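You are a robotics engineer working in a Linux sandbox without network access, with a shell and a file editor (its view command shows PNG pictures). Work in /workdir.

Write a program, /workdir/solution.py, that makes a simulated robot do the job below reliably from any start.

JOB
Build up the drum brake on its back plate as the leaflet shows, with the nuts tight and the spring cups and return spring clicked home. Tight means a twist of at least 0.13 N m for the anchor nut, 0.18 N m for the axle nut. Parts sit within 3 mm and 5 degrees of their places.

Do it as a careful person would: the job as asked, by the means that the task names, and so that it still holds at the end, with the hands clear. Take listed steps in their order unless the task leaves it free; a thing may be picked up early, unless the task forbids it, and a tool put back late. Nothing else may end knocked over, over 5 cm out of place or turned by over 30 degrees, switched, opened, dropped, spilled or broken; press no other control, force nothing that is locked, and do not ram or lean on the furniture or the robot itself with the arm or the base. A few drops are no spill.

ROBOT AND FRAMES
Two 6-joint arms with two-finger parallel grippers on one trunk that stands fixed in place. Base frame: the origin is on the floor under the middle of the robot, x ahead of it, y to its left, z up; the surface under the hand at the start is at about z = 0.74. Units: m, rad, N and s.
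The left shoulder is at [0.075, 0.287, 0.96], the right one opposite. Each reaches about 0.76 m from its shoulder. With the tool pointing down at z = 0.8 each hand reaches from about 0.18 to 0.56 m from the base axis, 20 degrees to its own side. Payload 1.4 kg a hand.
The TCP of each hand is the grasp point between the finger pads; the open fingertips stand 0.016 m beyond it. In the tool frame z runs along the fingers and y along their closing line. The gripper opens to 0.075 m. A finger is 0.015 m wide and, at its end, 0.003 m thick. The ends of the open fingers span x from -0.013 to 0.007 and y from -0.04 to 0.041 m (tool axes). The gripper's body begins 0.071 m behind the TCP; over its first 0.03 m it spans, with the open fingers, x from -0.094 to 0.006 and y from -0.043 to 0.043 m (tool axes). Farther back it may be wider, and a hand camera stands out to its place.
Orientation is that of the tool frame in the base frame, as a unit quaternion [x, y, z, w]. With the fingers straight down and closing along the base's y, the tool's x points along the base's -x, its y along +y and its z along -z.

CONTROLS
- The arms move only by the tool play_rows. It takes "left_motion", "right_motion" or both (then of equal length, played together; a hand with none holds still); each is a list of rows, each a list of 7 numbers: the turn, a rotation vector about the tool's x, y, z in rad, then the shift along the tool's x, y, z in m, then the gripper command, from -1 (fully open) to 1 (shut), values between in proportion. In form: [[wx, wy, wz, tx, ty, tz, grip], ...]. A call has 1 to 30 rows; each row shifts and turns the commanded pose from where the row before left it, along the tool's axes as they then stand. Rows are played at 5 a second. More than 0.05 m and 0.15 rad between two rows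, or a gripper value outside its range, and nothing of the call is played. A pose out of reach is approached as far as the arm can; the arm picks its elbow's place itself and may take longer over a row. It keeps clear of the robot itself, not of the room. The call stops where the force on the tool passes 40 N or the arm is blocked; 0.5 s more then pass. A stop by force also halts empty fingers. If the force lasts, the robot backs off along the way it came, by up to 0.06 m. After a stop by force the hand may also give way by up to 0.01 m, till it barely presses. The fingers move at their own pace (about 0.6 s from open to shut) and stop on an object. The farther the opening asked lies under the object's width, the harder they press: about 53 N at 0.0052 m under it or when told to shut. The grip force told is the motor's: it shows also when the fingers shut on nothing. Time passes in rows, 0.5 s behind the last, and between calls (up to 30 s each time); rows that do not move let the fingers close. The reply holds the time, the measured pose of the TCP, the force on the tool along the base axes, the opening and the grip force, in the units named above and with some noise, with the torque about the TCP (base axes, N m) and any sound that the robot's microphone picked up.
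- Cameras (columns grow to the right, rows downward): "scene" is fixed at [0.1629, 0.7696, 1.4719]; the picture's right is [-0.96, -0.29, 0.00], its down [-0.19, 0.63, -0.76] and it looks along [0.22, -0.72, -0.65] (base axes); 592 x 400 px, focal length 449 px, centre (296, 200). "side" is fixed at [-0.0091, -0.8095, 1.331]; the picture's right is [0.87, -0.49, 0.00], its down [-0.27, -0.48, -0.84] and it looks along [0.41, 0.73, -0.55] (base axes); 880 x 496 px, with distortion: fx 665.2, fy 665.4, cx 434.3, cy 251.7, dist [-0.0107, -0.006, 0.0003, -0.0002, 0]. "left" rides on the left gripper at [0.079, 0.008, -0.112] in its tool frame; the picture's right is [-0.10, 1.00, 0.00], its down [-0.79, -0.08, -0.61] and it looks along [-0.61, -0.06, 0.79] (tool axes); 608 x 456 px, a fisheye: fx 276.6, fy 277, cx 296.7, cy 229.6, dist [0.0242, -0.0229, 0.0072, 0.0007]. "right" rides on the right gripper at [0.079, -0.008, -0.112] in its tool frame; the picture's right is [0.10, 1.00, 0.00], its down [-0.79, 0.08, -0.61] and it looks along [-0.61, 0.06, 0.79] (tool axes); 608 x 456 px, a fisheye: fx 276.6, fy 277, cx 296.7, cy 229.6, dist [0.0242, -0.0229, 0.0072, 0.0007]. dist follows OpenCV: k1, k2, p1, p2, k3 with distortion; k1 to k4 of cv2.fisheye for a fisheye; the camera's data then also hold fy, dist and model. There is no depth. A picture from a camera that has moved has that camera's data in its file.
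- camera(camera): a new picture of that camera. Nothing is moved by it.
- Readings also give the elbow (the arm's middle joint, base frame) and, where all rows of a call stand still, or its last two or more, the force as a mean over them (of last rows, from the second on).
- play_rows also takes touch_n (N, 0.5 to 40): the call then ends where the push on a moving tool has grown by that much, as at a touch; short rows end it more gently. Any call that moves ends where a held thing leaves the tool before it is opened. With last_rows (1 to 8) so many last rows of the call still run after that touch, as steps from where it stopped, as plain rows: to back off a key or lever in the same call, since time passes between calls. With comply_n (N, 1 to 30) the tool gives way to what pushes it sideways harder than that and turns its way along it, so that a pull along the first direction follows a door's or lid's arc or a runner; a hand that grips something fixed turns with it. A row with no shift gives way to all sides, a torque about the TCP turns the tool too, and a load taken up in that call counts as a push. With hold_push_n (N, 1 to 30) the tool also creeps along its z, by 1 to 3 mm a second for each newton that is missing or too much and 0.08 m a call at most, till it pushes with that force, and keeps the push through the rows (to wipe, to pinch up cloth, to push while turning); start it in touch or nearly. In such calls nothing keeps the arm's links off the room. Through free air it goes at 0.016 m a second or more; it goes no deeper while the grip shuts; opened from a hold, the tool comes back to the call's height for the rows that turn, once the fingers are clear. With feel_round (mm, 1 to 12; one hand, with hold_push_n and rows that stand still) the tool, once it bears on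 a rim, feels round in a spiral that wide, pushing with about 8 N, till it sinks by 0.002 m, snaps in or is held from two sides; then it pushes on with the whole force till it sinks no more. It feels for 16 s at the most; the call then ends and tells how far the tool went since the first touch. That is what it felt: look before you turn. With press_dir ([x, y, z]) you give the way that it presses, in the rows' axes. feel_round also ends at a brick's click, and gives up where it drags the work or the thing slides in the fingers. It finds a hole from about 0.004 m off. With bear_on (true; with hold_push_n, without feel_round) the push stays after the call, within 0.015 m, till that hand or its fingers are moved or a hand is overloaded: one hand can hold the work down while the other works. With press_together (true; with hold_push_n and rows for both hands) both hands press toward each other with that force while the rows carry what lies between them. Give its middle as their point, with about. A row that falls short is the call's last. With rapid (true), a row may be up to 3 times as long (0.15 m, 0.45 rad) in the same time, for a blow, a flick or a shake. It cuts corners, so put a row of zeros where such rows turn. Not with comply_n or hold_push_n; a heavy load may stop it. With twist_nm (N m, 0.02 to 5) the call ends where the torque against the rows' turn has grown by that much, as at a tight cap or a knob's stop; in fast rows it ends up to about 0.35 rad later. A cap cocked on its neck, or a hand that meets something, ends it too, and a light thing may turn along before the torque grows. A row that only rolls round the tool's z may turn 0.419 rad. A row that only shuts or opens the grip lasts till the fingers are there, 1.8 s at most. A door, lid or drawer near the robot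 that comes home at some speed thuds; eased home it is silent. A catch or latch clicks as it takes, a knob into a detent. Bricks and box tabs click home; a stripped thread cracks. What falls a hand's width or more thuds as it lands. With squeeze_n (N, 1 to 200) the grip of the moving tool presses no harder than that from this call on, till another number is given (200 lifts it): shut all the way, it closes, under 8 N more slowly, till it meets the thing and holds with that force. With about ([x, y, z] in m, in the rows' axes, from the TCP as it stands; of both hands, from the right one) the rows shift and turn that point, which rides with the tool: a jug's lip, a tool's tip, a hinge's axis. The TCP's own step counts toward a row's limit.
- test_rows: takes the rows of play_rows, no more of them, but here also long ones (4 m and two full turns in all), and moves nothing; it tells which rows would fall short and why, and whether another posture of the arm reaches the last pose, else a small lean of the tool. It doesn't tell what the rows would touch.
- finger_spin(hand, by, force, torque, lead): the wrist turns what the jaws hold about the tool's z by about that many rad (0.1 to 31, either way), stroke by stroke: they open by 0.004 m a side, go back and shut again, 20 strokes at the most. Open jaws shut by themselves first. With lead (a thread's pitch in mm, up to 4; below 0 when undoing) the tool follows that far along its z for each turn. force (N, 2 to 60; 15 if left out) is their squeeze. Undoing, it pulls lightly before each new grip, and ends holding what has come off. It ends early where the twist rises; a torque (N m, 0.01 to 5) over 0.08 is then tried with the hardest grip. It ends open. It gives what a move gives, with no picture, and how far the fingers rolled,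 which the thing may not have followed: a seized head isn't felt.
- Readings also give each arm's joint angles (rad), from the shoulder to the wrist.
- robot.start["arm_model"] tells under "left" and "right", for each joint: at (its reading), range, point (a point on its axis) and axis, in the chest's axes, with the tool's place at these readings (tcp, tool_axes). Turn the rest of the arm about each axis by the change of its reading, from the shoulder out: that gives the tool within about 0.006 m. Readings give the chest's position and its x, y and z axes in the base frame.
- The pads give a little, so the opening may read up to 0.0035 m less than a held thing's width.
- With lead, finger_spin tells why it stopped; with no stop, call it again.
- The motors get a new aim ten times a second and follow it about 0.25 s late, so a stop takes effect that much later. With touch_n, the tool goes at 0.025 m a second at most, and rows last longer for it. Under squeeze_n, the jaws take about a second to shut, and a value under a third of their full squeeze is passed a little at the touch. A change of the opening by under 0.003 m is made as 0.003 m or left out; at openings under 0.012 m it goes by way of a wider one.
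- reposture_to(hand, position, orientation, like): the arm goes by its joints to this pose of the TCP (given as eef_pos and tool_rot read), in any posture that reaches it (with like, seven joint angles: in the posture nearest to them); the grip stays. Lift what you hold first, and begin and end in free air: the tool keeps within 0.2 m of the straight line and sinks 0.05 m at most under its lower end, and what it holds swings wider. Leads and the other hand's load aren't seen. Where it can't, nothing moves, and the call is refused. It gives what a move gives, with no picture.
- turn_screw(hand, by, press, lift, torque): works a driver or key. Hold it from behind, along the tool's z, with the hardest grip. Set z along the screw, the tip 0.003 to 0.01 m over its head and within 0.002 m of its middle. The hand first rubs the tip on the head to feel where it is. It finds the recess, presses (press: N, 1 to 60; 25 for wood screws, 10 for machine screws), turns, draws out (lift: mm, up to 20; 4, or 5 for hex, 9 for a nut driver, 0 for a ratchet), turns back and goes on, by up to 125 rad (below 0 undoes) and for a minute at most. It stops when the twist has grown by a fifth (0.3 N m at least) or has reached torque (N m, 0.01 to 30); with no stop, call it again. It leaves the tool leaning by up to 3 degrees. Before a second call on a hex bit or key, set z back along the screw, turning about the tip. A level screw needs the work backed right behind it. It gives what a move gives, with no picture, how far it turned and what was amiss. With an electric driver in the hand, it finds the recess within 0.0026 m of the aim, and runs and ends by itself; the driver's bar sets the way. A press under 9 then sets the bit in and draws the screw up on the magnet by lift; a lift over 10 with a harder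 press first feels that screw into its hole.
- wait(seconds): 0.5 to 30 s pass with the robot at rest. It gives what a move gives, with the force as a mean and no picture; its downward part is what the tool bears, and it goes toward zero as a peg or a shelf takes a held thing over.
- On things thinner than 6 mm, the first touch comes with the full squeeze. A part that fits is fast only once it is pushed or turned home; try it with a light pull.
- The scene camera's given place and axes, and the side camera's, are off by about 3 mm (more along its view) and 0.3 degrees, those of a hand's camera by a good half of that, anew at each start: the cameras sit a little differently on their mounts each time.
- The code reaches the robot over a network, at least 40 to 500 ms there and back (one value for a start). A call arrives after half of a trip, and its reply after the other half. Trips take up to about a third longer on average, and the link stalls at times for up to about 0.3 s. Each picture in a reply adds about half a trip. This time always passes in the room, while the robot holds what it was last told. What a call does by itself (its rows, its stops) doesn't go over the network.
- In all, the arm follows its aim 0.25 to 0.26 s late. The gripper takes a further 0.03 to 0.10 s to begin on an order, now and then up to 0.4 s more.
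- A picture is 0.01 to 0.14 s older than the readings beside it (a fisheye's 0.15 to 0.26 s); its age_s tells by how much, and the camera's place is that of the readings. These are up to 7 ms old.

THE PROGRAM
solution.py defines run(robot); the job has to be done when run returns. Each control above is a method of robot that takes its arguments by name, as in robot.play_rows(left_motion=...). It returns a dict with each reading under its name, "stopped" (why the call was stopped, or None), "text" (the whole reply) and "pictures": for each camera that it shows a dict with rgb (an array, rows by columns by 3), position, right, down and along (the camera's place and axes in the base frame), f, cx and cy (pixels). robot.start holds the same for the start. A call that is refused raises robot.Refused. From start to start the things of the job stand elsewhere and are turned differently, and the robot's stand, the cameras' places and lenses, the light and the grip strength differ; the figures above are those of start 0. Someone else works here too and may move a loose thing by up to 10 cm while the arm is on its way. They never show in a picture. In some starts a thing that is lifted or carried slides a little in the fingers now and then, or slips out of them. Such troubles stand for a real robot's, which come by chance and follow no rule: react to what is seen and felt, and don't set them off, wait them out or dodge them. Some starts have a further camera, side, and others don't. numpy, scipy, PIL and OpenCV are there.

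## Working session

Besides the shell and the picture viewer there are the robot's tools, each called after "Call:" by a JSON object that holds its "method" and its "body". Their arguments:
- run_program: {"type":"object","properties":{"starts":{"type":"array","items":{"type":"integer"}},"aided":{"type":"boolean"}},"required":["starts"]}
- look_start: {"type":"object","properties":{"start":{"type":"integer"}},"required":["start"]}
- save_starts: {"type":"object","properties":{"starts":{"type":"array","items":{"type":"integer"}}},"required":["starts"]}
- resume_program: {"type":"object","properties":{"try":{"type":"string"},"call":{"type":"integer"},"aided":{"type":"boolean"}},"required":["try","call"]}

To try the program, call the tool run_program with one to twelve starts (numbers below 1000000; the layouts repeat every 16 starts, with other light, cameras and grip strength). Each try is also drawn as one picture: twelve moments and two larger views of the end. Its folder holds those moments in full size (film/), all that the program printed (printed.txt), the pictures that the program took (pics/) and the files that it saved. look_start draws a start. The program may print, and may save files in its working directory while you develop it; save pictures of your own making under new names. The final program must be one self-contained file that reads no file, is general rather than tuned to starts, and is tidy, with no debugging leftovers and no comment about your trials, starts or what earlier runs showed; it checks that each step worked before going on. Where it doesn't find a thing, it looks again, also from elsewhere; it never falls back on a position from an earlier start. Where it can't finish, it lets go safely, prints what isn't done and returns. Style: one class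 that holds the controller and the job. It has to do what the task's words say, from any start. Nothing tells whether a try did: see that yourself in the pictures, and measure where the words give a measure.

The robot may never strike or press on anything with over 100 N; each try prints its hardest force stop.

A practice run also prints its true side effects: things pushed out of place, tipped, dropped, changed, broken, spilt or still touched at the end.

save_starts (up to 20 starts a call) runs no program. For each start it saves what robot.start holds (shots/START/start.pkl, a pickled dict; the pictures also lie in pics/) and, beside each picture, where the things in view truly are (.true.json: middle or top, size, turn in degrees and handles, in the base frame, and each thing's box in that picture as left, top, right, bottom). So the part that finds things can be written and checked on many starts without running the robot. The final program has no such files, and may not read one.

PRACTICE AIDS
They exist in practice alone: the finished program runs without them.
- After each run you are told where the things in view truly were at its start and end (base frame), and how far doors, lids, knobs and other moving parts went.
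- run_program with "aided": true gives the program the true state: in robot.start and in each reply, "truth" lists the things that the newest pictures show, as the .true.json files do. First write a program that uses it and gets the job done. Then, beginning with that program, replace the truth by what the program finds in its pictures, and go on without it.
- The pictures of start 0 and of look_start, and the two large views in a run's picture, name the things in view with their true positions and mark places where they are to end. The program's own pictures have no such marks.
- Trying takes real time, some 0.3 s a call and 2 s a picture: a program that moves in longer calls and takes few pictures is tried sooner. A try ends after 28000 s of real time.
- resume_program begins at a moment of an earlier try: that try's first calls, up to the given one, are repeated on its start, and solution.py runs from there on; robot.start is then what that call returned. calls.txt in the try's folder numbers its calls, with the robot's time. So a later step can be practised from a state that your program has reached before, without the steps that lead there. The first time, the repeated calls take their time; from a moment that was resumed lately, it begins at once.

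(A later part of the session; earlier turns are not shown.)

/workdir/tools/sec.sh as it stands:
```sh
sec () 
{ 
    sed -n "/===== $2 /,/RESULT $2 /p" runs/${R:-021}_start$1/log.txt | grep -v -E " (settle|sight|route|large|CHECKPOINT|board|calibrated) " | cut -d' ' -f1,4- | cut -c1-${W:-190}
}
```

```bash
cd /workdir; cat runs/027_start117/log.txt | head -40 | cut -c1-160; cat src/40_calib.py; sed -n '/def get_bearings/,/^    def [a-z_]*(/p' src/*.py | head -60
```

```text
2 3 6 plate 11.2 [0.7369 -0.1709 0.79]
29 32 48 mount left [-0.23 -0.79 2.79] 0.62
29 32 48 mount right [1.43 -0.51 -4.19] 0.577
29 32 50 sight right 0.0808 333 [-13.76 6.28 -5.14] [-7.78 14.50 2.36]
29 32 52 sight right 0.0809 371 [11.77 3.63 0.62] [-9.14 1.08 -2.07]
29 32 54 sight right 0.0752 396 [-11.65 8.22 -9.69] [3.14 -2.89 6.36]
29 32 55 sight right 0.0786 246 [19.41 -11.84 9.15] [-12.51 -4.20 -7.04]
29 32 56 sight left 0.0531 320 [-1.73 -3.36 -12.09] [0.68 6.46 -8.11]
29 32 58 sight right 0.0803 315 [-5.44 -8.74 1.81] [6.31 13.13 7.90]
29 32 60 sight left 0.0501 267 [-11.82 9.37 -5.44] [-1.65 7.01 -6.82]
29 32 61 sight left 0.0501 184 [1.47 -1.13 0.12] [3.60 3.28 -1.48]
29 32 63 sight right 0.0927 107 [-10.53 7.32 7.59] [1.41 4.54 -3.88]
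29 32 63 sight right 0.0221 433 [0.99 1.21 2.95] [-0.09 0.27 1.31]
29 32 64 sight right 0.0305 432 [1.66 1.43 -2.04] [-0.6782 0.3718 -0.4149]
29 32 64 sight right 0.0498 379 [-1.01 0.25 2.78] [-1.51 -1.07 -0.26]
29 32 64 sight right 0.0231 330 [-0.98 2.75 1.95] [-1.29 1.28 0.76]
29 32 64 sight left 0.044 319 [-0.35 1.16 1.13] [-0.1599 -0.0269 -0.3094]
29 32 65 sight right 0.0453 309 [-1.06 1.27 0.21] [-0.07 -0.78 1.72]
29 32 65 sight left 0.0274 274 [-0.32 -0.66 -1.75] [-1.21 -1.23 0.47]
29 32 65 sight left 0.0288 187 [-0.4222 -0.2608 -0.7146] [-0.01 -1.13 0.40]
29 32 66 sight right 0.0377 138 [0.68 1.03 0.83] [-0.66 1.12 -0.43]
30 44 69 route right 5 3
31 49 72 settle right [0.07 1.64 -2.69 1.75 0.59 -0.20] [0.13 -1.33 -1.98]
32 49 74 sight right 0.0268 489 [-1.17 1.42 -5.11] [1.76 0.28 0.48]
32 49 74 route right 5 3
33 55 77 settle right [-0.02 -0.04 -1.07 0.33 0.19 -0.06] [2.41 -0.36 6.81]
34 59 79 settle right [0.03 -0.16 0.18 0.07 0.08 -0.19] [-0.7124 -0.2596 0.3062]
35 59 80 sight right 0.0385 576 [-3.82 2.91 3.57] [0.05 1.65 0.54]
35 59 80 route right 5 3
36 65 83 settle right [0.05 0.49 -1.32 0.50 0.40 0.22] [1.79 -0.36 1.71]
37 65 85 sight right 0.0338 509 [5.29 0.33 -5.06] [1.08 1.54 -0.42]
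37 65 85 route right 5 3
38 69 86 Traceback (most recent call last):
  File "solution.py", line 2787, in run
    try: experiment(job)
         ~~~~~~~~~~^^^^^
  File "solution.py", line 2814, in experiment
    s.work_through()
    ~~~~~~~~~~~~~~^^
  File "solution.py", line 2734, in work_through
    # ------------------------------------------------------------------ calibration

    def calibrate_mount(self, hand, views):
        """Finds where the camera sits from the outlines of the open fingers."""
        lines = [(np.array(line) + [0, FULL_OPENING / 2 / MM, 0]) * [1, side, 1] for line in FINGER_LINES for side in (1, -1)]
        fingers = Record(shape=self.rods(*[(0, line) for line in lines]), pose=np.eye(4))
        bare = [Record(rgb=view.rgb, lens=view.lens, pose=hand.given_mount, free=view.lit, fields=None) for view in views]
        found = self.fit([fingers], bare, np.eye(4), np.r_[np.full(3, 2 * MM), np.zeros(3)], (5, 3, 2, 1.2, 1))
        self.note("mount", hand.name, found.state[:3] / MM, found.score)  #dev
        if found.score > 0.2:
            hand.mount = self.inverse(found.move) @ hand.given_mount

    def search_plane(self, view, shape, pose, offsets, span):
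        """Moves a shape over a level plane, by each offset and then a span of pixels; gives the best fit."""
        trials = []
        for offset in offsets:
            body = Record(shape=shape, pose=self.frame((*offset[:2], 0)) @ pose @ self.frame(turn=(0, 0, offset[2])))
            edges = self.visible_edges(view, [body])
            if len(edges.points) > 20:
                score, shift = self.best_shifts(view, edges, span)[0]
                axes = self.frame(body.pose[:3, 3])
                body.pose[:2, 3] += np.linalg.lstsq(self.edge_slopes(view, edges, axes)[:, :2], edges.normals @ shift)[0]
                trials.append((score, body))
        fits = []
        for _, body in sorted(trials, key=lambda trial: -trial[0])[:4]:
            found = self.fit([body], [view], self.frame(body.pose[:3, 3]), np.array([0.01, 0.01, 0.001, 0, 0, 0.02]), (4, 3, 2, 1.2))
            fits.append((found.score * found.amount, found.move @ body.pose))
        return max(fits, key=lambda entry: entry[0], default=(0, pose))

    def find_plate(self):
        """Places the back plate roughly from the fixed camera."""
        view = self.make_view(self.robot.camera(camera="scene")["pictures"]["scene"])
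        offsets = [(x, y, 0) for x in np.arange(0.3, 0.76, 0.05) for y in np.arange(-0.25, 0.26, 0.05)]
        score, self.plate.pose = self.search_plane(view, self.plate.shape, self.frame((0, 0, TABLE_GUESS + PLATE_HEIGHT)), offsets, 16)
        self.plate.pose[:3, :3] = np.eye(3)
        self.plate_guess, self.surroundings.pose = self.plate.pose[:3, 3].copy(), self.plate.pose.copy()
        self.note("plate", score, self.plate_guess)  #dev

    def sight_plate(self, view, span=0, others=(), boards=(), least=0.18):
        """Fits a view's pose to the plate and what is mounted on it; a good fit is kept for the arm's model."""
        bodies = [self.plate, *self.mounted, *boards]
        edges = self.visible_edges(view, bodies, others)
        if edges.weights.sum() < 120:
            return None
        pose, starts = view.pose, [np.zeros(6)]
        if span:
            peaks = []
            for roll in np.arange(-(span // 15), span // 15 + 1) * 2.5 * DEG:
                view.pose = pose @ self.frame(turn=(0, 0, -roll))
                for score, shift in self.best_shifts(view, self.visible_edges(view, bodies, others), span, 3):
                    peaks.append((score, np.r_[0, 0, 0, -shift[1] / view.lens.fy, shift[0] / view.lens.fx, roll]))
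            view.pose, starts = pose, [start for _, start in sorted(peaks, key=lambda peak: -peak[0])[:1 + span // 8]]
        spread = np.repeat([2 * MM + span * 0.15 * MM, (0.4 + span * 0.08) * DEG], 3)
        reaches = (6, 4, 3, 2, 1.2, 0.8) if span else (2.5, 1.5, 1, 0.8)
        found = max((self.fit(bodies, [view], pose, spread, reaches, others, start) for start in starts), key=lambda fit: fit.score)
        self.note("sight", view.hand.name, found.score, found.amount, found.state[:3] / MM, found.state[3:] / DEG)  #dev
        if found.score < least:
            return None
        scatter = np.linalg.inv(found.information + np.eye(6)) + np.diag(np.repeat([0.4 * MM, 0.08 * DEG], 3) ** 2)
        return Record(hand=view.hand, joints=view.joints, lag=view.lag, information=found.information, score=found.score,
                      camera=self.inverse(self.plate.pose) @ self.inverse(found.move) @ pose,
                      whiten=np.linalg.cholesky(np.linalg.inv(scatter)).T)

    def calibrate_arms(self, sightings, free_plate):
        """Fits both arms' joint errors, and if asked the plate's place, to sightings of the plate."""
        now = np.r_[self.plate.pose[:3, 3], self.twist(self.plate.pose)[5]]
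        mean = np.r_[ARM_MEAN, ARM_MEAN, np.r_[self.plate_guess, 0] if free_plate else now]
        spread = np.r_[ARM_SPREAD, ARM_SPREAD, np.array([0.008, 0.008, 0.003, 0.05]) * (1 if free_plate else 1e-4)]

        def misfits(scaled):
            values, rows = mean + scaled * spread, []
            self.plate.pose = self.frame(values[-4:-1], (0, 0, values[-1]))
            for hand, model in zip(self.hands, values[:-4].reshape(2, -1)):
                self.set_model(hand, model)
                own = [sighting for sighting in sightings if sighting.hand is hand]
                if own:
                    joints, lag = np.array([s.joints for s in own]), np.array([s.lag for s in own])
                    cameras = self.forward(hand, joints + self.joint_error(model, joints, lag)) @ hand.mount
                    gaps = np.linalg.inv(self.plate.pose @ np.array([s.camera for s in own])) @ cameras
                    gaps = np.c_[gaps[:, :3, 3], Rotation.from_matrix(gaps[:, :3, :3]).as_rotvec()]
                    rows.append(np.einsum("nij,nj->ni", np.array([s.whiten for s in own]), gaps))
            return np.vstack(rows).ravel()

        scaled = (np.r_[self.hands[0].model, self.hands[1].model, now] - mean) / spread
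        misfit = misfits(scaled)
        for _ in range(3):
            slopes = np.array([misfits(scaled + step) - misfit for step in np.eye(len(scaled)) * 1e-4]).T / 1e-4
            weights = np.ones(len(misfit))
            for _ in range(6):
                step = -np.linalg.solve(slopes.T @ (slopes * weights[:, None]) + np.eye(len(scaled)),
                                        slopes.T @ (weights * misfit) + scaled)
                weights = np.repeat(1 / (1 + ((misfit + slopes @ step).reshape(-1, 6) ** 2).sum(1) / 20), 6)
            scaled = scaled + step
            misfit = misfits(scaled)
        self.chi = np.median(20 / weights - 20)  #dev
        self.note("calibrated", len(sightings), self.chi, self.twist(self.plate.pose)[[0, 1, 2, 5]], *[hand.model[:6] / DEG for hand in self.hands])  #dev

    def repose(self, view):
        """Gives an earlier view the pose that the arm's present model gives it."""
        hand = view.hand
        view.pose = self.forward(hand, view.joints + self.joint_error(hand.model, view.joints, view.lag)) @ hand.mount

    def calibrate(self, views):
        """Calibrates both arms from views, the one with most of the plate in it first."""
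        for view in views:
            self.repose(view)
        views = sorted(views, key=lambda view: -self.visible_edges(view, [self.plate]).weights.sum())
        for spans in ((60, 30, 20, 12), (8,)):
            sightings = []
            for view in views:
                self.repose(view)
                known = sum(sighting.hand is view.hand for sighting in sightings)
                sighting = self.sight_plate(view, spans[min(known, len(spans) - 1)])
                view.fields = None
                if sighting:
                    sightings.append(sighting)
                    if len(spans) > 1:
                        self.calibrate_arms(sightings, True)
            if sightings:
                self.calibrate_arms(sightings, True)
        self.sightings = sightings
        for view in views:
            self.repose(view)

    def get_bearings(self):
        """Finds the plate and calibrates the cameras and arms; gives the views of the table."""
        self.move_both([self.stance(hand, *PARKED) for hand in self.hands])
        self.find_plate()
        views = self.survey()
        for hand in self.hands:
            self.calibrate_mount(hand, [view for view in views if view.hand is hand and view.width > FULL_OPENING - MM])
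        for view in views:
            self.mask_gripper(view)
        self.calibrate(views)
        self.move_both([self.stance(hand, *PARKED) for hand in self.hands])
        for hand in self.hands:
            views += self.circle_plate(hand)
            self.park(hand)
        self.calibrate_arms(self.sightings, True)
        for view in views:
            self.repose(view)
        return views

    def circle_plate(self, hand):
```

```bash
cd /workdir; . tools/sec.sh; R=027 W=150 sec 119 5; echo; R=027 W=150 sec 122 5
```

```text
276 ===== 5 camshaft
280 inspected camshaft [0.341 -0.0787 0.7493] 86 0.435 camshaft/86:0.43 camshaft/75:0.30 camshaft/111:0.24
280 plan camshaft ('right', 1.88, 45) True
283 resight camshaft 0.321 [-1.88 0.18 0.45]
289 shut right 13 12.5 52.9
294 held camshaft [0.38 0.33 0.24 0.33 0.12 0.30] [0.95 0.43 -0.64 0.33 0.16 0.34]
303 stock hub [0.3947 -0.4156 0.7799] 0.147 {'hub': 0.81}
303 stock anchor nut [0.5358 -0.3704 0.7579] 0 {'cup': 0.56, 'roller': 0.39, 'anchor nut': 0.72}
303 stock washer [0.3948 -0.2906 0.7651] 1.71e-06 {'camshaft': 0.02, 'roller': 0.01, 'cup': 0.02, 'anchor nut': 0.05, 'washer': 0.66}
303 stock roller [0.3266 -0.2714 0.7482] 0 {'cup': 0.34, 'roller': 0.45, 'anchor nut': 0.24}
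303 stock anchor nut [0.4354 -0.3766 0.7625] 90 {'camshaft': 0.12, 'anchor nut': 0.19, 'cup': 0.12, 'roller': 0.13}
308 inspected roller [0.6254 0.1288 0.7596] 0 0.639 roller/0:0.64 roller/90:0.19 anchor nut/0:0.17
313 inspected anchor nut [0.5353 -0.3709 0.7581] 0 0.636 anchor nut/0:0.62 cup/180:0.36 cup/180:0.36
317 inspected cup [0.4003 -0.2238 0.7451] 0 0.59 cup/0:0.58 cup/180:0.52 cup/180:0.52
322 inspected anchor nut [0.4966 0.3997 0.746] 1.91e-06 0.618 anchor nut/0:0.62 cup/180:0.43 cup/180:0.43
326 inspected cup [0.3226 0.2077 0.7454] 0 0.642 cup/0:0.64 cup/180:0.46 anchor nut/0:0.34
371 spring [2.08 -2.49 -18.46 -37.57 -14.52 -32.07 -24.62 -15.43 -2.16 -1.69 -5.96 -13.62 -10.61 -11.55 -1.97]
371 stock hub [0.3945 -0.4157 0.7808] 0.285 {'hub': 0.76}
371 stock link [0.4224 0.143 0.7636] 1.24 {'link': 0.74}
371 stock return spring [0.3665 0.2045 0.7669] 0.254 {'return spring': 0.52}
371 stock steady spring [0.5304 0.1253 0.7597] 1.71e-06 {'steady spring': 0.55}
371 stock steady spring [0.5304 -0.2747 0.7598] 0 {'steady spring': 0.56}
371 stock axle nut [0.6962 -0.4405 0.7476] 1.21e-06 {'axle nut': 0.66}
371 stock roller [0.7034 0.3448 0.7519] 90 {'camshaft': 0.01, 'roller': 0.12, 'washer': -0.0}
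371 stock roller [0.3269 -0.2686 0.7483] 0 {'camshaft': -0.0, 'anchor nut': 0.18, 'roller': 0.29, 'cup': 0.24}
371 stock washer [0.3895 -0.2911 0.767] 1.21e-06 {'anchor nut': 0.09, 'camshaft': -0.06, 'roller': 0.06, 'cup': 0.09, 'washer': 0.7}
371 stock cup [0.5406 0.0308 0.8024] 90 {'camshaft': -0.14, 'roller': 0.04, 'anchor nut': 0.13, 'cup': 0.13}
375 inspected roller [0.33 -0.271 0.7521] 40.8 0.693 roller/41:0.69 roller/41:0.64 roller/0:0.41
379 inspected washer [0.3902 -0.2911 0.7646] 2.09e-06 0.692 washer/0:0.69 anchor nut/90:0.02 cup/90:-0.00
433 spring [-0.05 -3.65 -22.77 -23.25 -14.42 -25.64 -22.25 -5.84 -1.85 -2.35 -6.18 -10.70 -11.79 -12.18 -3.07]
433 stock link [0.4223 0.1427 0.7634] 0.986 {'link': 0.78}
433 stock hub [0.395 -0.4165 0.7798] 0.0625 {'hub': 0.68}
433 stock return spring [0.3652 0.2098 0.7668] 0.391 {'return spring': 0.5}
433 stock camshaft [0.2942 0.3752 0.7811] 3.7 {'camshaft': 0.29}
433 stock steady spring [0.5304 -0.2762 0.7599] 1.21e-06 {'steady spring': 0.55}
433 stock steady spring [0.5308 0.1247 0.7601] 1.21e-06 {'steady spring': 0.61}
433 stock cup [0.324 0.2084 0.7458] 0 {'roller': 0.35, 'cup': 0.65, 'anchor nut': 0.4}
433 stock roller [0.6265 0.1259 0.7594] 1.21e-06 {'anchor nut': 0.31, 'cup': 0.25, 'roller': 0.76}
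433 stock cup [0.4003 -0.2236 0.7463] 1.21e-06 {'cup': 0.69, 'roller': 0.35, 'anchor nut': 0.34}
433 stock axle nut [0.6961 -0.4419 0.7473] 1.71e-06 {'axle nut': 0.64}
433 stock roller [0.3277 -0.2729 0.749] 1.21e-06 {'cup': 0.18, 'anchor nut': 0.15, 'roller': 0.28}
433 stock camshaft [0.4178 -0.3585 0.7626] 86 {'anchor nut': 0.03, 'roller': 0.03, 'camshaft': 0.12, 'cup': 0.1}
433 stock washer [0.3896 -0.2912 0.7658] 0 {'anchor nut': 0.02, 'cup': -0.02, 'camshaft': -0.01, 'roller': 0.0, 'washer': 0.71}
433 stock anchor nut [0.5357 -0.3724 0.7579] 1.21e-06 {'cup': 0.47, 'anchor nut': 0.69, 'roller': 0.22}
433 stock anchor nut [0.4972 0.4006 0.7458] 1.21e-06 {'cup': 0.56, 'roller': 0.31, 'anchor nut': 0.71}
433 stock anchor nut [0.6138 -0.1259 0.7988] 90 {'cup': 0.11, 'anchor nut': 0.25, 'camshaft': 0.08, 'roller': 0.09}
433 stock cup [0.5048 -0.1879 0.801] 90 {'washer': -0.53, 'camshaft': 0.05, 'anchor nut': -0.32, 'roller': -0.17, 'cup': 0.14}
442 inspected roller [0.6248 0.1276 0.7598] 1.71e-06 0.651 roller/0:0.64 anchor nut/0:0.21 anchor nut/0:0.20
447 inspected cup [0.4 -0.2236 0.7456] 1.21e-06 0.568 cup/0:0.57 cup/180:0.45 cup/180:0.44
451 inspected anchor nut [0.5351 -0.3713 0.7583] 0 0.636 anchor nut/0:0.62 cup/180:0.37 cup/180:0.37
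456 inspected anchor nut [0.4964 0.3999 0.7458] 0 0.656 anchor nut/0:0.65 cup/180:0.45 cup/180:0.45
460 inspected cup [0.3229 0.208 0.7449] 0 0.647 cup/0:0.64 anchor nut/0:0.34 anchor nut/0:0.34
469 RESULT 5 camshaft False 592

242 ===== 5 camshaft
247 inspected camshaft [0.6735 0.1159 0.7782] 1.71e-06 0.427 camshaft/0:0.42 camshaft/0:0.42 camshaft/0:0.38
247 plan camshaft ('left', 0.19, 45) True
252 resight camshaft 0.351 [-0.66 1.21 0.67]
256 shut left 40.8 39.5 58.5
259 stopped stopped in row 5 (left hand): the held thing left the tool; the commanded pose is now the measured one
259 LOST camshaft 0
264 stock cup [0.3816 -0.0931 0.7461] 0 {'cup': 0.71, 'roller': 0.34, 'anchor nut': 0.39}
264 stock washer [0.4417 -0.2861 0.7631] 0 {'camshaft': -0.01, 'roller': -0.1, 'anchor nut': -0.08, 'cup': 0.05, 'washer': 0.75}
264 stock camshaft [0.4226 -0.2573 0.7614] 82.9 {'camshaft': 0.39}
268 inspected camshaft [0.4225 -0.2586 0.7623] 81.8 0.449 camshaft/86:0.44 camshaft/86:0.36 camshaft/86:0.36
268 plan camshaft None False
272 inspected roller [0.5174 -0.2688 0.7588] 0 0.742 roller/0:0.73 roller/90:0.22 cup/180:0.22
272 plan camshaft None False
276 inspected washer [0.4478 -0.2965 0.7603] 18.8 0.752 washer/20:0.72 washer/0:0.34 washer/0:0.34
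276 plan camshaft None False
276 rough plan None
280 inspected anchor nut [0.5823 -0.3658 0.7577] 1.21e-06 0.836 anchor nut/0:0.84 cup/180:0.49 cup/180:0.49
285 inspected anchor nut [0.3725 -0.0197 0.7455] 1.21e-06 0.722 anchor nut/0:0.72 cup/180:0.43 cup/180:0.43
289 inspected cup [0.3809 -0.0934 0.7451] 0 0.598 cup/0:0.59 cup/180:0.41 cup/180:0.41
294 inspected roller [0.6251 0.3449 0.7483] 1.71e-06 0.611 roller/0:0.61 roller/90:0.20 anchor nut/0:0.19
304 inspected cup [0.4441 0.3817 0.7448] 0 0.7 cup/0:0.70 cup/180:0.52 cup/180:0.51
349 spring [-12.66 -3.59 -59.46 -44.04 -37.40 -14.30 -9.21 -10.98 -30.13 -50.32 -17.85 -54.39 -117.70 -85.46 -58.62]
349 stock hub [0.4425 -0.4116 0.7812] 0.499 {'hub': 0.73}
349 stock link [0.4581 0.142 0.7638] 1.15 {'link': 0.68}
349 stock return spring [0.366 0.0921 0.7578] 27.5 {'return spring': 0.21}
349 stock steady spring [0.577 -0.2693 0.7596] 0 {'steady spring': 0.59}
349 stock steady spring [0.5661 0.1234 0.7605] 1.71e-06 {'steady spring': 0.42}
349 stock axle nut [0.6471 -0.3175 0.7582] 0 {'axle nut': 0.59}
349 stock roller [0.4554 -0.0221 0.8018] 90 {'camshaft': 0.11, 'cup': -0.06, 'anchor nut': 0.01, 'roller': 0.11}
349 stock anchor nut [0.6062 -0.182 0.8] 90 {'camshaft': 0.04, 'roller': 0.02, 'cup': 0.03, 'anchor nut': 0.09}
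349 stock anchor nut [0.605 0.0346 0.7987] 90 {'camshaft': -0.2, 'roller': 0.1, 'cup': 0.15, 'anchor nut': 0.23}
349 stock roller [0.5786 0.0328 0.8026] 90 {'cup': -0.28, 'camshaft': -0.13, 'roller': 0.09, 'anchor nut': 0.07}
411 spring [-2.53 -0.59 -2.81 -5.87 -6.47 -4.53 -4.91 -8.37 -9.60 -12.21 -13.30 -11.10 -26.36 -26.38 -19.46]
411 stock link [0.4582 0.1417 0.7631] 1.11 {'link': 0.82}
411 stock hub [0.4426 -0.4118 0.7807] 0.251 {'hub': 0.71}
411 stock return spring [0.3662 0.1086 0.7577] 26.3 {'return spring': 0.5}
411 stock steady spring [0.5663 0.1236 0.7612] 0 {'steady spring': 0.6}
411 stock steady spring [0.5771 -0.2705 0.7599] 1.71e-06 {'steady spring': 0.61}
411 stock cup [0.382 -0.0932 0.7455] 0 {'cup': 0.65, 'roller': 0.28, 'anchor nut': 0.37}
411 stock cup [0.4447 0.3824 0.7459] 1.71e-06 {'roller': 0.32, 'cup': 0.73, 'anchor nut': 0.4}
411 stock roller [0.6267 0.3453 0.7484] 0 {'anchor nut': 0.19, 'cup': 0.26, 'roller': 0.7}
411 stock roller [0.5188 -0.2687 0.7589] 0 {'cup': 0.31, 'roller': 0.82, 'anchor nut': 0.29}
411 stock axle nut [0.6458 -0.3198 0.7595] 8.54e-07 {'axle nut': 0.65}
411 stock washer [0.4496 -0.2984 0.7548] 0 {'anchor nut': -0.12, 'cup': -0.09, 'camshaft': -0.03, 'roller': 0.0, 'washer': 0.45}
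411 stock anchor nut [0.5826 -0.3669 0.7579] 0 {'anchor nut': 0.7, 'cup': 0.45, 'roller': 0.19}
411 stock anchor nut [0.3723 -0.0191 0.7453] 2.09e-06 {'cup': 0.51, 'roller': 0.27, 'anchor nut': 0.7}
411 stock roller [0.5761 -0.041 0.8013] 90 {'camshaft': -0.1, 'cup': 0.06, 'roller': 0.19, 'anchor nut': 0.11}
411 stock roller [0.4727 -0.1449 0.8014] 90 {'cup': -0.04, 'roller': 0.13, 'camshaft': -0.1, 'anchor nut': -0.04}
415 inspected roller [0.5175 -0.2691 0.7588] 0 0.723 roller/0:0.70 anchor nut/0:0.24 anchor nut/0:0.23
419 inspected anchor nut [0.3719 -0.0192 0.7458] 2.09e-06 0.65 anchor nut/0:0.65 cup/180:0.42 cup/180:0.41
423 inspected anchor nut [0.5828 -0.3647 0.7574] 0 0.824 anchor nut/0:0.82 cup/180:0.48 cup/180:0.47
428 inspected cup [0.4439 0.3813 0.7451] 0 0.674 cup/0:0.67 cup/180:0.51 cup/180:0.51
432 inspected roller [0.6247 0.3452 0.7484] 0 0.636 roller/0:0.64 cup/0:0.19 roller/90:0.19
437 inspected cup [0.3808 -0.0929 0.7448] 0 0.638 cup/0:0.64 cup/180:0.48 cup/180:0.48
441 inspected washer [0.4476 -0.2971 0.7602] 18.9 0.698 washer/19:0.69 washer/0:0.45 washer/0:0.44
445 RESULT 5 camshaft False 673
```

```bash
cd /workdir; . tools/sec.sh; R=027 W=130 sec 125 5 | grep -v " stock " ; echo; R=027 W=130 sec 116 2 | grep -v " stock "; echo;  R=027 W=130 sec 114 6 | grep -v " stock " | head -120
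```

```text
256 ===== 5 camshaft
261 inspected camshaft [0.4592 0.2646 0.7616] 86 0.501 camshaft/86:0.50 cup/90:0.17 anchor nut/90:0.14
261 plan camshaft ('left', 0.76, 51) True
265 resight camshaft 0.0332 [-1.69 -2.17 -1.62]
269 inspected camshaft [0.4599 0.2657 0.7612] 86 0.497 camshaft/86:0.50 camshaft/86:0.50 camshaft/88:0.44
269 plan camshaft ('left', 1.36, 51) True
272 resight camshaft -0.0153 [-0.54 -2.92 -2.11]
276 shut left 13 15.5 55.6
282 inspected camshaft [0.4579 0.2688 0.7618] 86 0.452 camshaft/86:0.45 camshaft/86:0.45 camshaft/88:0.41
282 plan camshaft ('left', 2.68, 55) True
286 resight camshaft -0.0963 [-0.61 -2.00 -0.80]
290 inspected camshaft [0.4578 0.2688 0.7613] 86 0.48 camshaft/86:0.48 camshaft/86:0.48 camshaft/87:0.44
290 plan camshaft ('left', 3.15, 51) True
293 resight camshaft 0.0107 [-1.46 -3.49 -1.90]
296 shut left 13 12.2 55.7
302 held camshaft [0.57 0.51 0.41 0.45 0.23 -0.07] [0.25 0.11 4.22 -0.16 -1.41 0.47]
311 inspected camshaft [0.4298 0.0618 0.7495] 86 0.373 camshaft/86:0.37 camshaft/59:0.18 camshaft/58:0.17
311 plan camshaft None False
316 inspected cup [0.3832 -0.0239 0.7457] 1.71e-06 0.575 cup/0:0.58 cup/180:0.49 cup/180:0.49
316 plan camshaft None False
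316 rough plan None
320 inspected anchor nut [0.5847 -0.3202 0.7573] 8.54e-07 0.74 anchor nut/0:0.73 cup/180:0.45 cup/180:0.45
324 inspected roller [0.6646 -0.2554 0.759] 0 0.602 roller/0:0.59 cup/0:0.16 cup/180:0.16
329 inspected anchor nut [0.4091 0.4487 0.7451] 0 0.683 anchor nut/0:0.68 cup/180:0.47 cup/180:0.47
333 inspected roller [0.7477 0.301 0.747] 0 0.564 roller/0:0.56 cup/0:0.30 cup/0:0.30
341 inspected cup [0.6193 0.2305 0.7571] 0 0.56 cup/0:0.55 cup/180:0.37 anchor nut/0:0.35
386 spring [1.61 -2.50 -21.03 -34.68 -21.85 -40.54 -26.46 -11.90 -2.34 -1.55 -5.70 -13.94 -10.23 -8.57 -1.90]
390 inspected washer [0.4438 -0.2408 0.7643] 0 0.683 washer/0:0.68 cup/90:0.02 cup/90:0.01
440 spring [1.27 -1.16 -10.30 -18.96 -7.57 -8.12 -7.58 -2.28 -1.83 -3.23 -5.47 -7.72 -8.30 -6.04 -1.84]
444 inspected roller [0.6643 -0.255 0.7592] 0 0.537 roller/0:0.53 cup/180:0.19 cup/180:0.13
449 inspected anchor nut [0.4086 0.4497 0.7449] 0 0.692 anchor nut/0:0.69 cup/180:0.46 cup/180:0.46
454 inspected anchor nut [0.5851 -0.3197 0.7572] 0 0.779 anchor nut/0:0.77 cup/180:0.45 cup/180:0.45
458 inspected cup [0.384 -0.0247 0.7454] 0 0.567 cup/0:0.57 cup/180:0.42 cup/180:0.42
463 inspected cup [0.6198 0.2311 0.7568] 1.21e-06 0.559 cup/0:0.56 cup/180:0.40 anchor nut/0:0.35
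468 inspected washer [0.4434 -0.2405 0.7638] 1.71e-06 0.672 washer/0:0.67 anchor nut/90:0.04 cup/90:0.02
476 RESULT 5 camshaft False 596

123 ===== 2 cam bush
128 inspected cam bush [0.5385 0.3693 0.7505] 0 0.559 cam bush/0:0.56 axle nut/0:0.34 axle nut/0:0.33
128 plan cam bush ('left', 0.0, 10) True
131 resight cam bush 0.465 [0.1952 0.7827 -0.524]
134 shut left 28 26.6 55.2
139 held cam bush [0.37 0.32 0.22 0.26 0.13 0.16] [-0.59 -0.59 -0.01 -0.28 0.06 0.05]
149 inspected cam bush [0.453 -0.0331 0.7501] 0 0.527 cam bush/0:0.52 axle nut/0:0.30 axle nut/0:0.30
149 plan cam bush ('right', 0.26, 51) False
153 resight cam bush 0.425 [1.93 -0.13 0.39]
156 shut right 28 26.6 55.1
158 held cam bush [0.20 0.24 0.11 0.11 -0.01 0.13] [0.70 -0.13 -2.18 0.17 4.21 -0.23]
164 located 0.351 [-0.0732 -0.1007 -0.0334]
164 held cam bush [0.21 0.16 0.09 0.09 -0.02 0.16] [0.91 -0.38 -0.38 0.12 -0.58 -0.12]
164 offset [4.48 2.39 25.59]
169 located 0.312 [4.14 1.41 -0.00]
169 held cam bush [0.19 0.14 0.13 0.12 -0.02 0.17] [0.52 -0.12 0.14 0.08 -0.73 -0.10]
169 offset [-8.14 -1.56 5.61]
172 touched [5.92 -2.46 -0.74] [-0.8635 0.5043 0]
173 swept [-10.75 1.62 -2.19]
174 lowered [-11.07 3.76 6.60] 6
176 located 0.321 [2.34 0.15 0.04]
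176 held cam bush [0.19 0.14 0.12 0.21 -0.00 0.12] [0.05 0.14 -0.58 -0.06 0.09 0.08]
181 touched [6.58 4.57 0.05] [-0.5043 -0.8635 0]
182 swept [4.23 -4.64 -2.40]
183 lowered [6.71 0.15 10.77] 6
185 located 0.309 [-1.06 0.96 3.07]
185 PLATE TURNED
185 held cam bush [0.16 0.11 0.10 0.08 0.04 0.06] [-0.48 -0.47 -0.27 0.09 0.14 -0.10]
190 pecked [0.50 -4.10 -8.59]
191 lowered [-0.29 -1.87 3.96] 6
196 wiggled [0.54 -4.67 3.66] 2.53 [0.3945 -0.954 0.1564] [-1.18 1.03 0.36] [0.254 -0.9764 -0.0182] [0.5291 0.9011 -0.4996]
196 PUT True
200 located 0.22 [-0.66 1.92 0.61]
200 check cam bush [0.1952 0.0698 -0.0458 0.0043 -0.0267] [-3.87 -5.05 -0.14] [0.0306 0.0221 0]
202 located 0.275 [-1.00 1.46 1.23]
204 located 0.205 [-1.30 -0.00 1.11]
204 check cam bush [0.1522 0.1379 -0.0334 0.0158 -0.0089] [-1.95 -3.96 -0.56] [0.0922 0.0051 -0]
204 NOT SEATED
212 inspected axle nut [0.5037 -0.3317 0.7592] 0 0.549 axle nut/0:0.53 cam bush/180:0.19 cam bush/180:0.19
258 spring [1.55 -2.65 -9.80 -32.01 -43.78 -35.53 -23.26 -21.45 -7.32 -0.59 -1.61 -8.99 -8.67 -14.59 -1.37]
304 spring [0.77 -2.64 -7.71 -15.00 -12.25 -8.80 -7.02 -2.89 -0.87 -1.09 -3.00 -6.28 -7.00 -5.20 -1.76]
308 inspected axle nut [0.5031 -0.3335 0.759] 1.91e-06 0.556 axle nut/0:0.54 cam bush/180:0.19 cam bush/180:0.18
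308 RESULT 2 cam bush False 481

352 ===== 6 roller
352 plan roller ('left', 0.63, 40) False
359 resight roller 0.538 [1.71 0.61 -0.47]
362 shut left 20.7 19.8 53.8
364 held roller [0.20 0.15 0.04 0.06 0.02 0.15] [0.13 -0.15 -0.74 0.04 0.53 -0.03]
367 located 0.323 [-0.12 1.13 -0.35]
367 held roller [0.23 0.18 0.07 0.12 -0.03 0.28] [0.28 -0.15 -0.24 -0.04 1.29 0.06]
367 offset [-1.35 4.25 18.24]
370 located 0.319 [-1.58 0.51 -0.48]
370 held roller [0.18 0.13 0.05 0.12 0.16 0.15] [0.81 -0.06 -1.00 -0.03 1.05 0.05]
370 offset [2.48 1.66 6.17]
375 touched [0.90 -6.01 0.30] [-0.0095 1 0]
376 swept [1.44 7.86 -8.25]
377 lowered [2.56 9.13 6.05] 2
382 wiggled [1.81 6.04 8.95] 7.08 [-1.07 -4.30 1.38] [0.94 2.49 -0.87] [2.37 1.69 0.16] [-2.24 0.12 -0.67]
382 PUT True
386 located 0.242 [-0.42 1.80 -0.39]
386 check roller [0.1413 0.0956 0.0207 0.0226 0.054] [5.28 -13.10 -0.70] [-0.0029 -0.0019 -0]
388 located 0.312 [-1.38 0.86 -0.47]
390 located 0.264 [0.5079 0.3299 -0.288]
390 check roller [0.0408 0.0716 -0.0023 -0.0323 -0.039] [0.49 -1.55 -0.17] [-0.002 -0.0048 -0.0001]
390 NOT SEATED
400 inspected roller [0.5627 0.2192 0.7607] 1.21e-06 0.612 roller/0:0.61 cup/180:0.21 anchor nut/0:0.19
400 plan roller ('left', 0.55, 30) False
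404 resight roller 0.445 [0.7567 -0.7109 -0.1682]
407 shut left 20.7 19.8 54.2
409 held roller [0.31 0.26 0.19 0.18 0.04 0.08] [-0.24 -0.32 -0.92 -0.09 0.46 0.07]
415 located 0.234 [1.43 3.12 -0.11]
415 held roller [0.44 0.39 0.24 0.34 0.07 0.01] [-0.05 -0.28 -1.11 0.02 0.76 0.00]
415 offset [-2.20 -1.28 16.53]
418 located 0.267 [0.39 1.73 -0.24]
418 held roller [0.37 0.32 0.26 0.27 0.01 0.03] [-0.31 -0.25 -0.77 -0.02 0.29 0.02]
418 offset [1.37 0.77 9.44]
420 touched [-1.59 1.70 0.78] [0.2666 -0.9638 -0]
421 swept [1.48 -3.79 -1.98]
422 lowered [5.10 -5.84 11.66] 2
424 located 0.245 [0.86 1.52 0.28]
424 held roller [0.36 0.31 0.26 0.23 0.01 0.00] [-0.24 -0.23 -0.83 -0.04 0.26 0.04]
426 touched [-3.41 -1.59 -1.27] [0.9638 0.2666 -0]
427 swept [9.33 15.99 -13.76]
428 lowered [9.26 18.37 -1.03] 2
430 located 0.297 [-0.0454 0.5087 -0.1738]
430 held roller [0.47 0.42 0.29 0.29 0.03 0.04] [0.06 -0.26 -1.25 -0.00 0.80 0.02]
435 pecked [-4.03 -11.22 2.39]
436 lowered [-8.29 -21.28 14.91] 2
438 located 0.244 [-1.14 -1.68 -0.38]
438 held roller [0.34 0.29 0.18 0.21 0.04 -0.03] [-0.05 -0.20 -1.16 -0.07 0.54 0.05]
443 touched [-1.57 -3.16 3.49] [0.9638 0.2666 -0]
444 swept [8.85 1.83 -0.69]
445 lowered [12.55 -4.54 11.73] 2
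447 located 0.282 [4.17 -3.36 -0.24]
447 held roller [0.37 0.32 0.23 0.24 0.03 0.01] [-0.16 -0.17 -1.05 -0.05 0.51 0.04]
449 touched [-3.79 3.59 -4.61] [0.2666 -0.9638 -0]
450 swept [-0.15 -0.56 -5.53]
451 lowered [-1.32 2.62 7.11] 2
456 wiggled [1.42 1.43 7.94] 22.4 [-0.18 -8.17 0.22] [-2.68 5.01 -0.15] [11.37 6.78 0.31] [-8.51 -3.62 -0.38]
458 located 0.284 [-1.52 -0.43 -0.33]
458 held roller [0.34 0.29 0.23 0.25 -0.01 -0.02] [-0.33 -0.17 -0.76 -0.06 0.46 0.05]
461 touched [-3.90 -1.43 -0.54] [0.9638 0.2666 -0]
462 swept [11.85 12.74 -3.05]
463 lowered [13.51 16.97 5.99] 2
465 located 0.278 [0.503 0.3855 -0.0653]
465 held roller [0.42 0.37 0.28 0.28 0.09 0.06] [-0.03 -0.18 -1.12 -0.07 0.74 0.05]
467 pecked [0.73 -1.56 0.26]
468 lowered [3.07 -0.09 12.57] 2
470 located 0.26 [-0.82 1.06 -0.30]
470 held roller [0.37 0.32 0.20 0.23 0.03 0.12] [-0.15 -0.20 -1.00 -0.05 0.75 0.04]
474 pecked [-0.77 -1.32 -0.28]
475 lowered [-3.40 -3.74 11.64] 2
477 located 0.27 [-1.50 -0.22 -0.47]
477 held roller [0.35 0.31 0.19 0.26 0.01 -0.02] [-0.28 -0.16 -0.81 -0.06 0.71 0.05]
477 PUT False
480 held roller [0.56 0.51 0.45 0.37 0.11 0.09] [0.18 -0.27 -1.41 0.03 -0.29 -0.00]
491 inspected roller [0.3058 -0.0461 0.7486] 0 0.745 roller/0:0.74 roller/90:0.27 roller/90:0.24
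491 plan roller ('right', 0.59, 35) False
495 resight roller 0.475 [-0.68 1.76 -0.44]
496 stopped stopped in row 14 (right hand): the force on the tool passed its limit at 40 N (the readings are from after the stop);
498 shut right 20.7 20 53.9
500 held roller [0.09 0.04 0.04 0.02 -0.05 -0.03] [0.02 0.02 -0.48 -0.02 -0.17 0.01]
506 located 0.268 [-0.33 -0.371 0.0576]
506 held roller [0.21 0.16 0.04 0.08 0.05 0.15] [0.04 0.01 -0.40 -0.00 0.29 0.00]
506 offset [4.98 1.46 28.98]
508 located 0.264 [-0.384 -0.5494 -0.3698]
508 held roller [0.19 0.14 0.03 0.05 -0.05 0.07] [-0.20 0.11 -0.01 0.05 -0.18 -0.06]
508 offset [0.83 2.28 4.86]
511 touched [-3.06 0.98 1.49] [1 0.0006 -0]
512 swept [9.13 -2.46 -0.47]
513 lowered [13.19 -0.60 11.04] 6
515 located 0.27 [0.3881 0.4935 -0.4]
515 held roller [0.16 0.11 0.05 -0.00 -0.05 0.11] [-0.13 0.01 -0.14 0.00 -0.03 -0.01]
518 touched [1.88 -1.92 5.12] [-0.0006 1 -0]
519 swept [1.76 -0.09 -3.07]
520 lowered [1.87 1.51 9.81] 6
522 located 0.252 [0.2251 -0.7976 -0.2697]
522 held roller [0.15 0.10 0.07 0.01 -0.05 0.01] [-0.26 0.05 -0.03 0.10 0.03 -0.08]
526 pecked [-0.79 -0.47 -3.33]
527 lowered [0.22 -1.97 8.99] 6
529 located 0.27 [-0.2551 -0.4326 -0.3663]
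529 held roller [0.14 0.09 0.06 0.01 -0.06 -0.02] [-0.20 0.04 -0.04 0.09 -0.03 -0.07]
531 touched [-0.80 -2.28 -1.84] [-0.0006 1 -0]
532 swept [-1.69 1.02 -1.68]
533 lowered [-1.52 5.04 11.93] 6
535 located 0.261 [-0.1799 0.1353 -0.0871]
535 held roller [0.22 0.17 0.01 0.07 -0.04 0.05] [-0.51 -0.09 0.49 0.07 -0.14 -0.03]
537 touched [-6.03 2.18 3.50] [1 0.0006 -0]
538 swept [7.14 0.41 -2.12]
539 lowered [7.57 -2.56 9.93] 6
541 located 0.237 [1.29 0.15 -0.62]
541 held roller [0.16 0.11 0.06 0.01 -0.06 0.02] [-0.34 0.01 0.26 0.07 -0.27 -0.05]
543 touched [0.12 -2.96 4.11] [-0.0006 1 -0]
544 swept [-1.95 0.82 -3.67]
545 lowered [0.23 1.30 9.39] 6
547 located 0.218 [-0.4486 -0.0222 -0.3008]
547 held roller [0.21 0.16 0.09 0.03 -0.04 0.00] [-0.05 -0.01 -0.16 0.03 -0.28 -0.02]
552 pecked [-1.10 -0.70 -1.33]
553 lowered [-2.93 -0.17 10.69] 6
555 located 0.206 [0.3343 -0.8298 -0.4263]
555 held roller [0.19 0.14 0.08 0.07 0.01 0.02] [-0.97 0.03 0.83 0.04 0.88 -0.03]
557 pecked [2.86 0.25 0.88]
558 lowered [4.92 1.50 11.88] 6
```

```bash
cd /workdir; sed -n '/===== 5 /,/^303 /p' runs/027_start119/log.txt | cut -c1-150; sed -n '/^#294 /,/^#300 /p' runs/027_start119/replies.txt | cut -c1-300; sed -n '/^#256 /,/^#261 /p' runs/027_start122/replies.txt | cut -c1-300
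```

```text
276 853 1094 ===== 5 camshaft
276 853 1095 route right 2.15 3
278 860 1100 route right 5 3
280 865 1108 inspected camshaft [0.341 -0.0787 0.7493] 86 0.435 camshaft/86:0.43 camshaft/75:0.30 camshaft/111:0.24
280 865 1111 plan camshaft ('right', 1.88, 45) True
280 865 1111 route right 4.33 3
282 881 1118 settle right [0.10 0.24 0.04 0.17 0.21 -0.31] [-1.60 -0.67 -1.85]
283 881 1119 resight camshaft 0.321 [-1.88 0.18 0.45]
284 887 1126 settle right [0.03 -0.03 -0.01 1.06 -0.37 -0.02] [-4.28 -0.58 1.12]
285 891 1132 settle right [0.04 -0.18 0.11 0.84 -0.38 -0.08] [-3.72 -0.23 1.61]
286 895 1138 settle right [-0.00 -0.43 0.46 0.24 -0.25 0.11] [-2.87 -0.53 1.68]
287 899 1143 settle right [-0.08 -0.03 -0.20 1.31 -0.44 -0.27] [-3.36 -0.66 1.85]
289 901 1145 shut right 13 12.5 52.9
290 904 1148 route right 2.19 3
292 914 1155 settle right [0.06 -0.07 0.43 -0.24 -1.15 0.24] [-3.13 2.13 -3.71]
293 918 1158 settle right [-0.13 -0.04 0.11 -0.60 -0.51 -0.27] [0.85 0.48 -1.89]
294 918 1159 held camshaft [0.38 0.33 0.24 0.33 0.12 0.30] [0.95 0.43 -0.64 0.33 0.16 0.34]
295 923 1163 settle right [-0.06 -0.04 -0.08 -0.24 -0.22 0.11] [0.9932 0.4006 -0.4047]
299 932 1171 route right 5 3
301 937 1175 route right 5 3
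303 942 1244 large camshaft [0.4109 -0.3684 0.7707] 0.0389
#256 play_rows {'left_motion': 1, 'squeeze_n': 200}
time_s: 758.1
left joints allow a turn about the tool's z of: [2.443, -1.745]
#257 play_rows {'left_motion': 10}
time_s: 760.8
left joints allow a turn about the tool's z of: [2.443, -1.745]
#258 play_rows {'left_motion': 30}
time_s: 767.8
left joints allow a turn about the tool's z of: [1.396, -2.618]
#259 play_rows {'left_motion': 21}
time_s: 769.5
left joints allow a turn about the tool's z of: [1.396, -2.618]
stopped in row 5 (left hand): the held thing left the tool; the commanded pose is now the measured one
#260 play_rows {'left_motion': 23}
time_s: 774.8
left joints allow a turn about the tool's z of: [2.094, -2.269]
#261 play_rows {'right_motion': 15}
```

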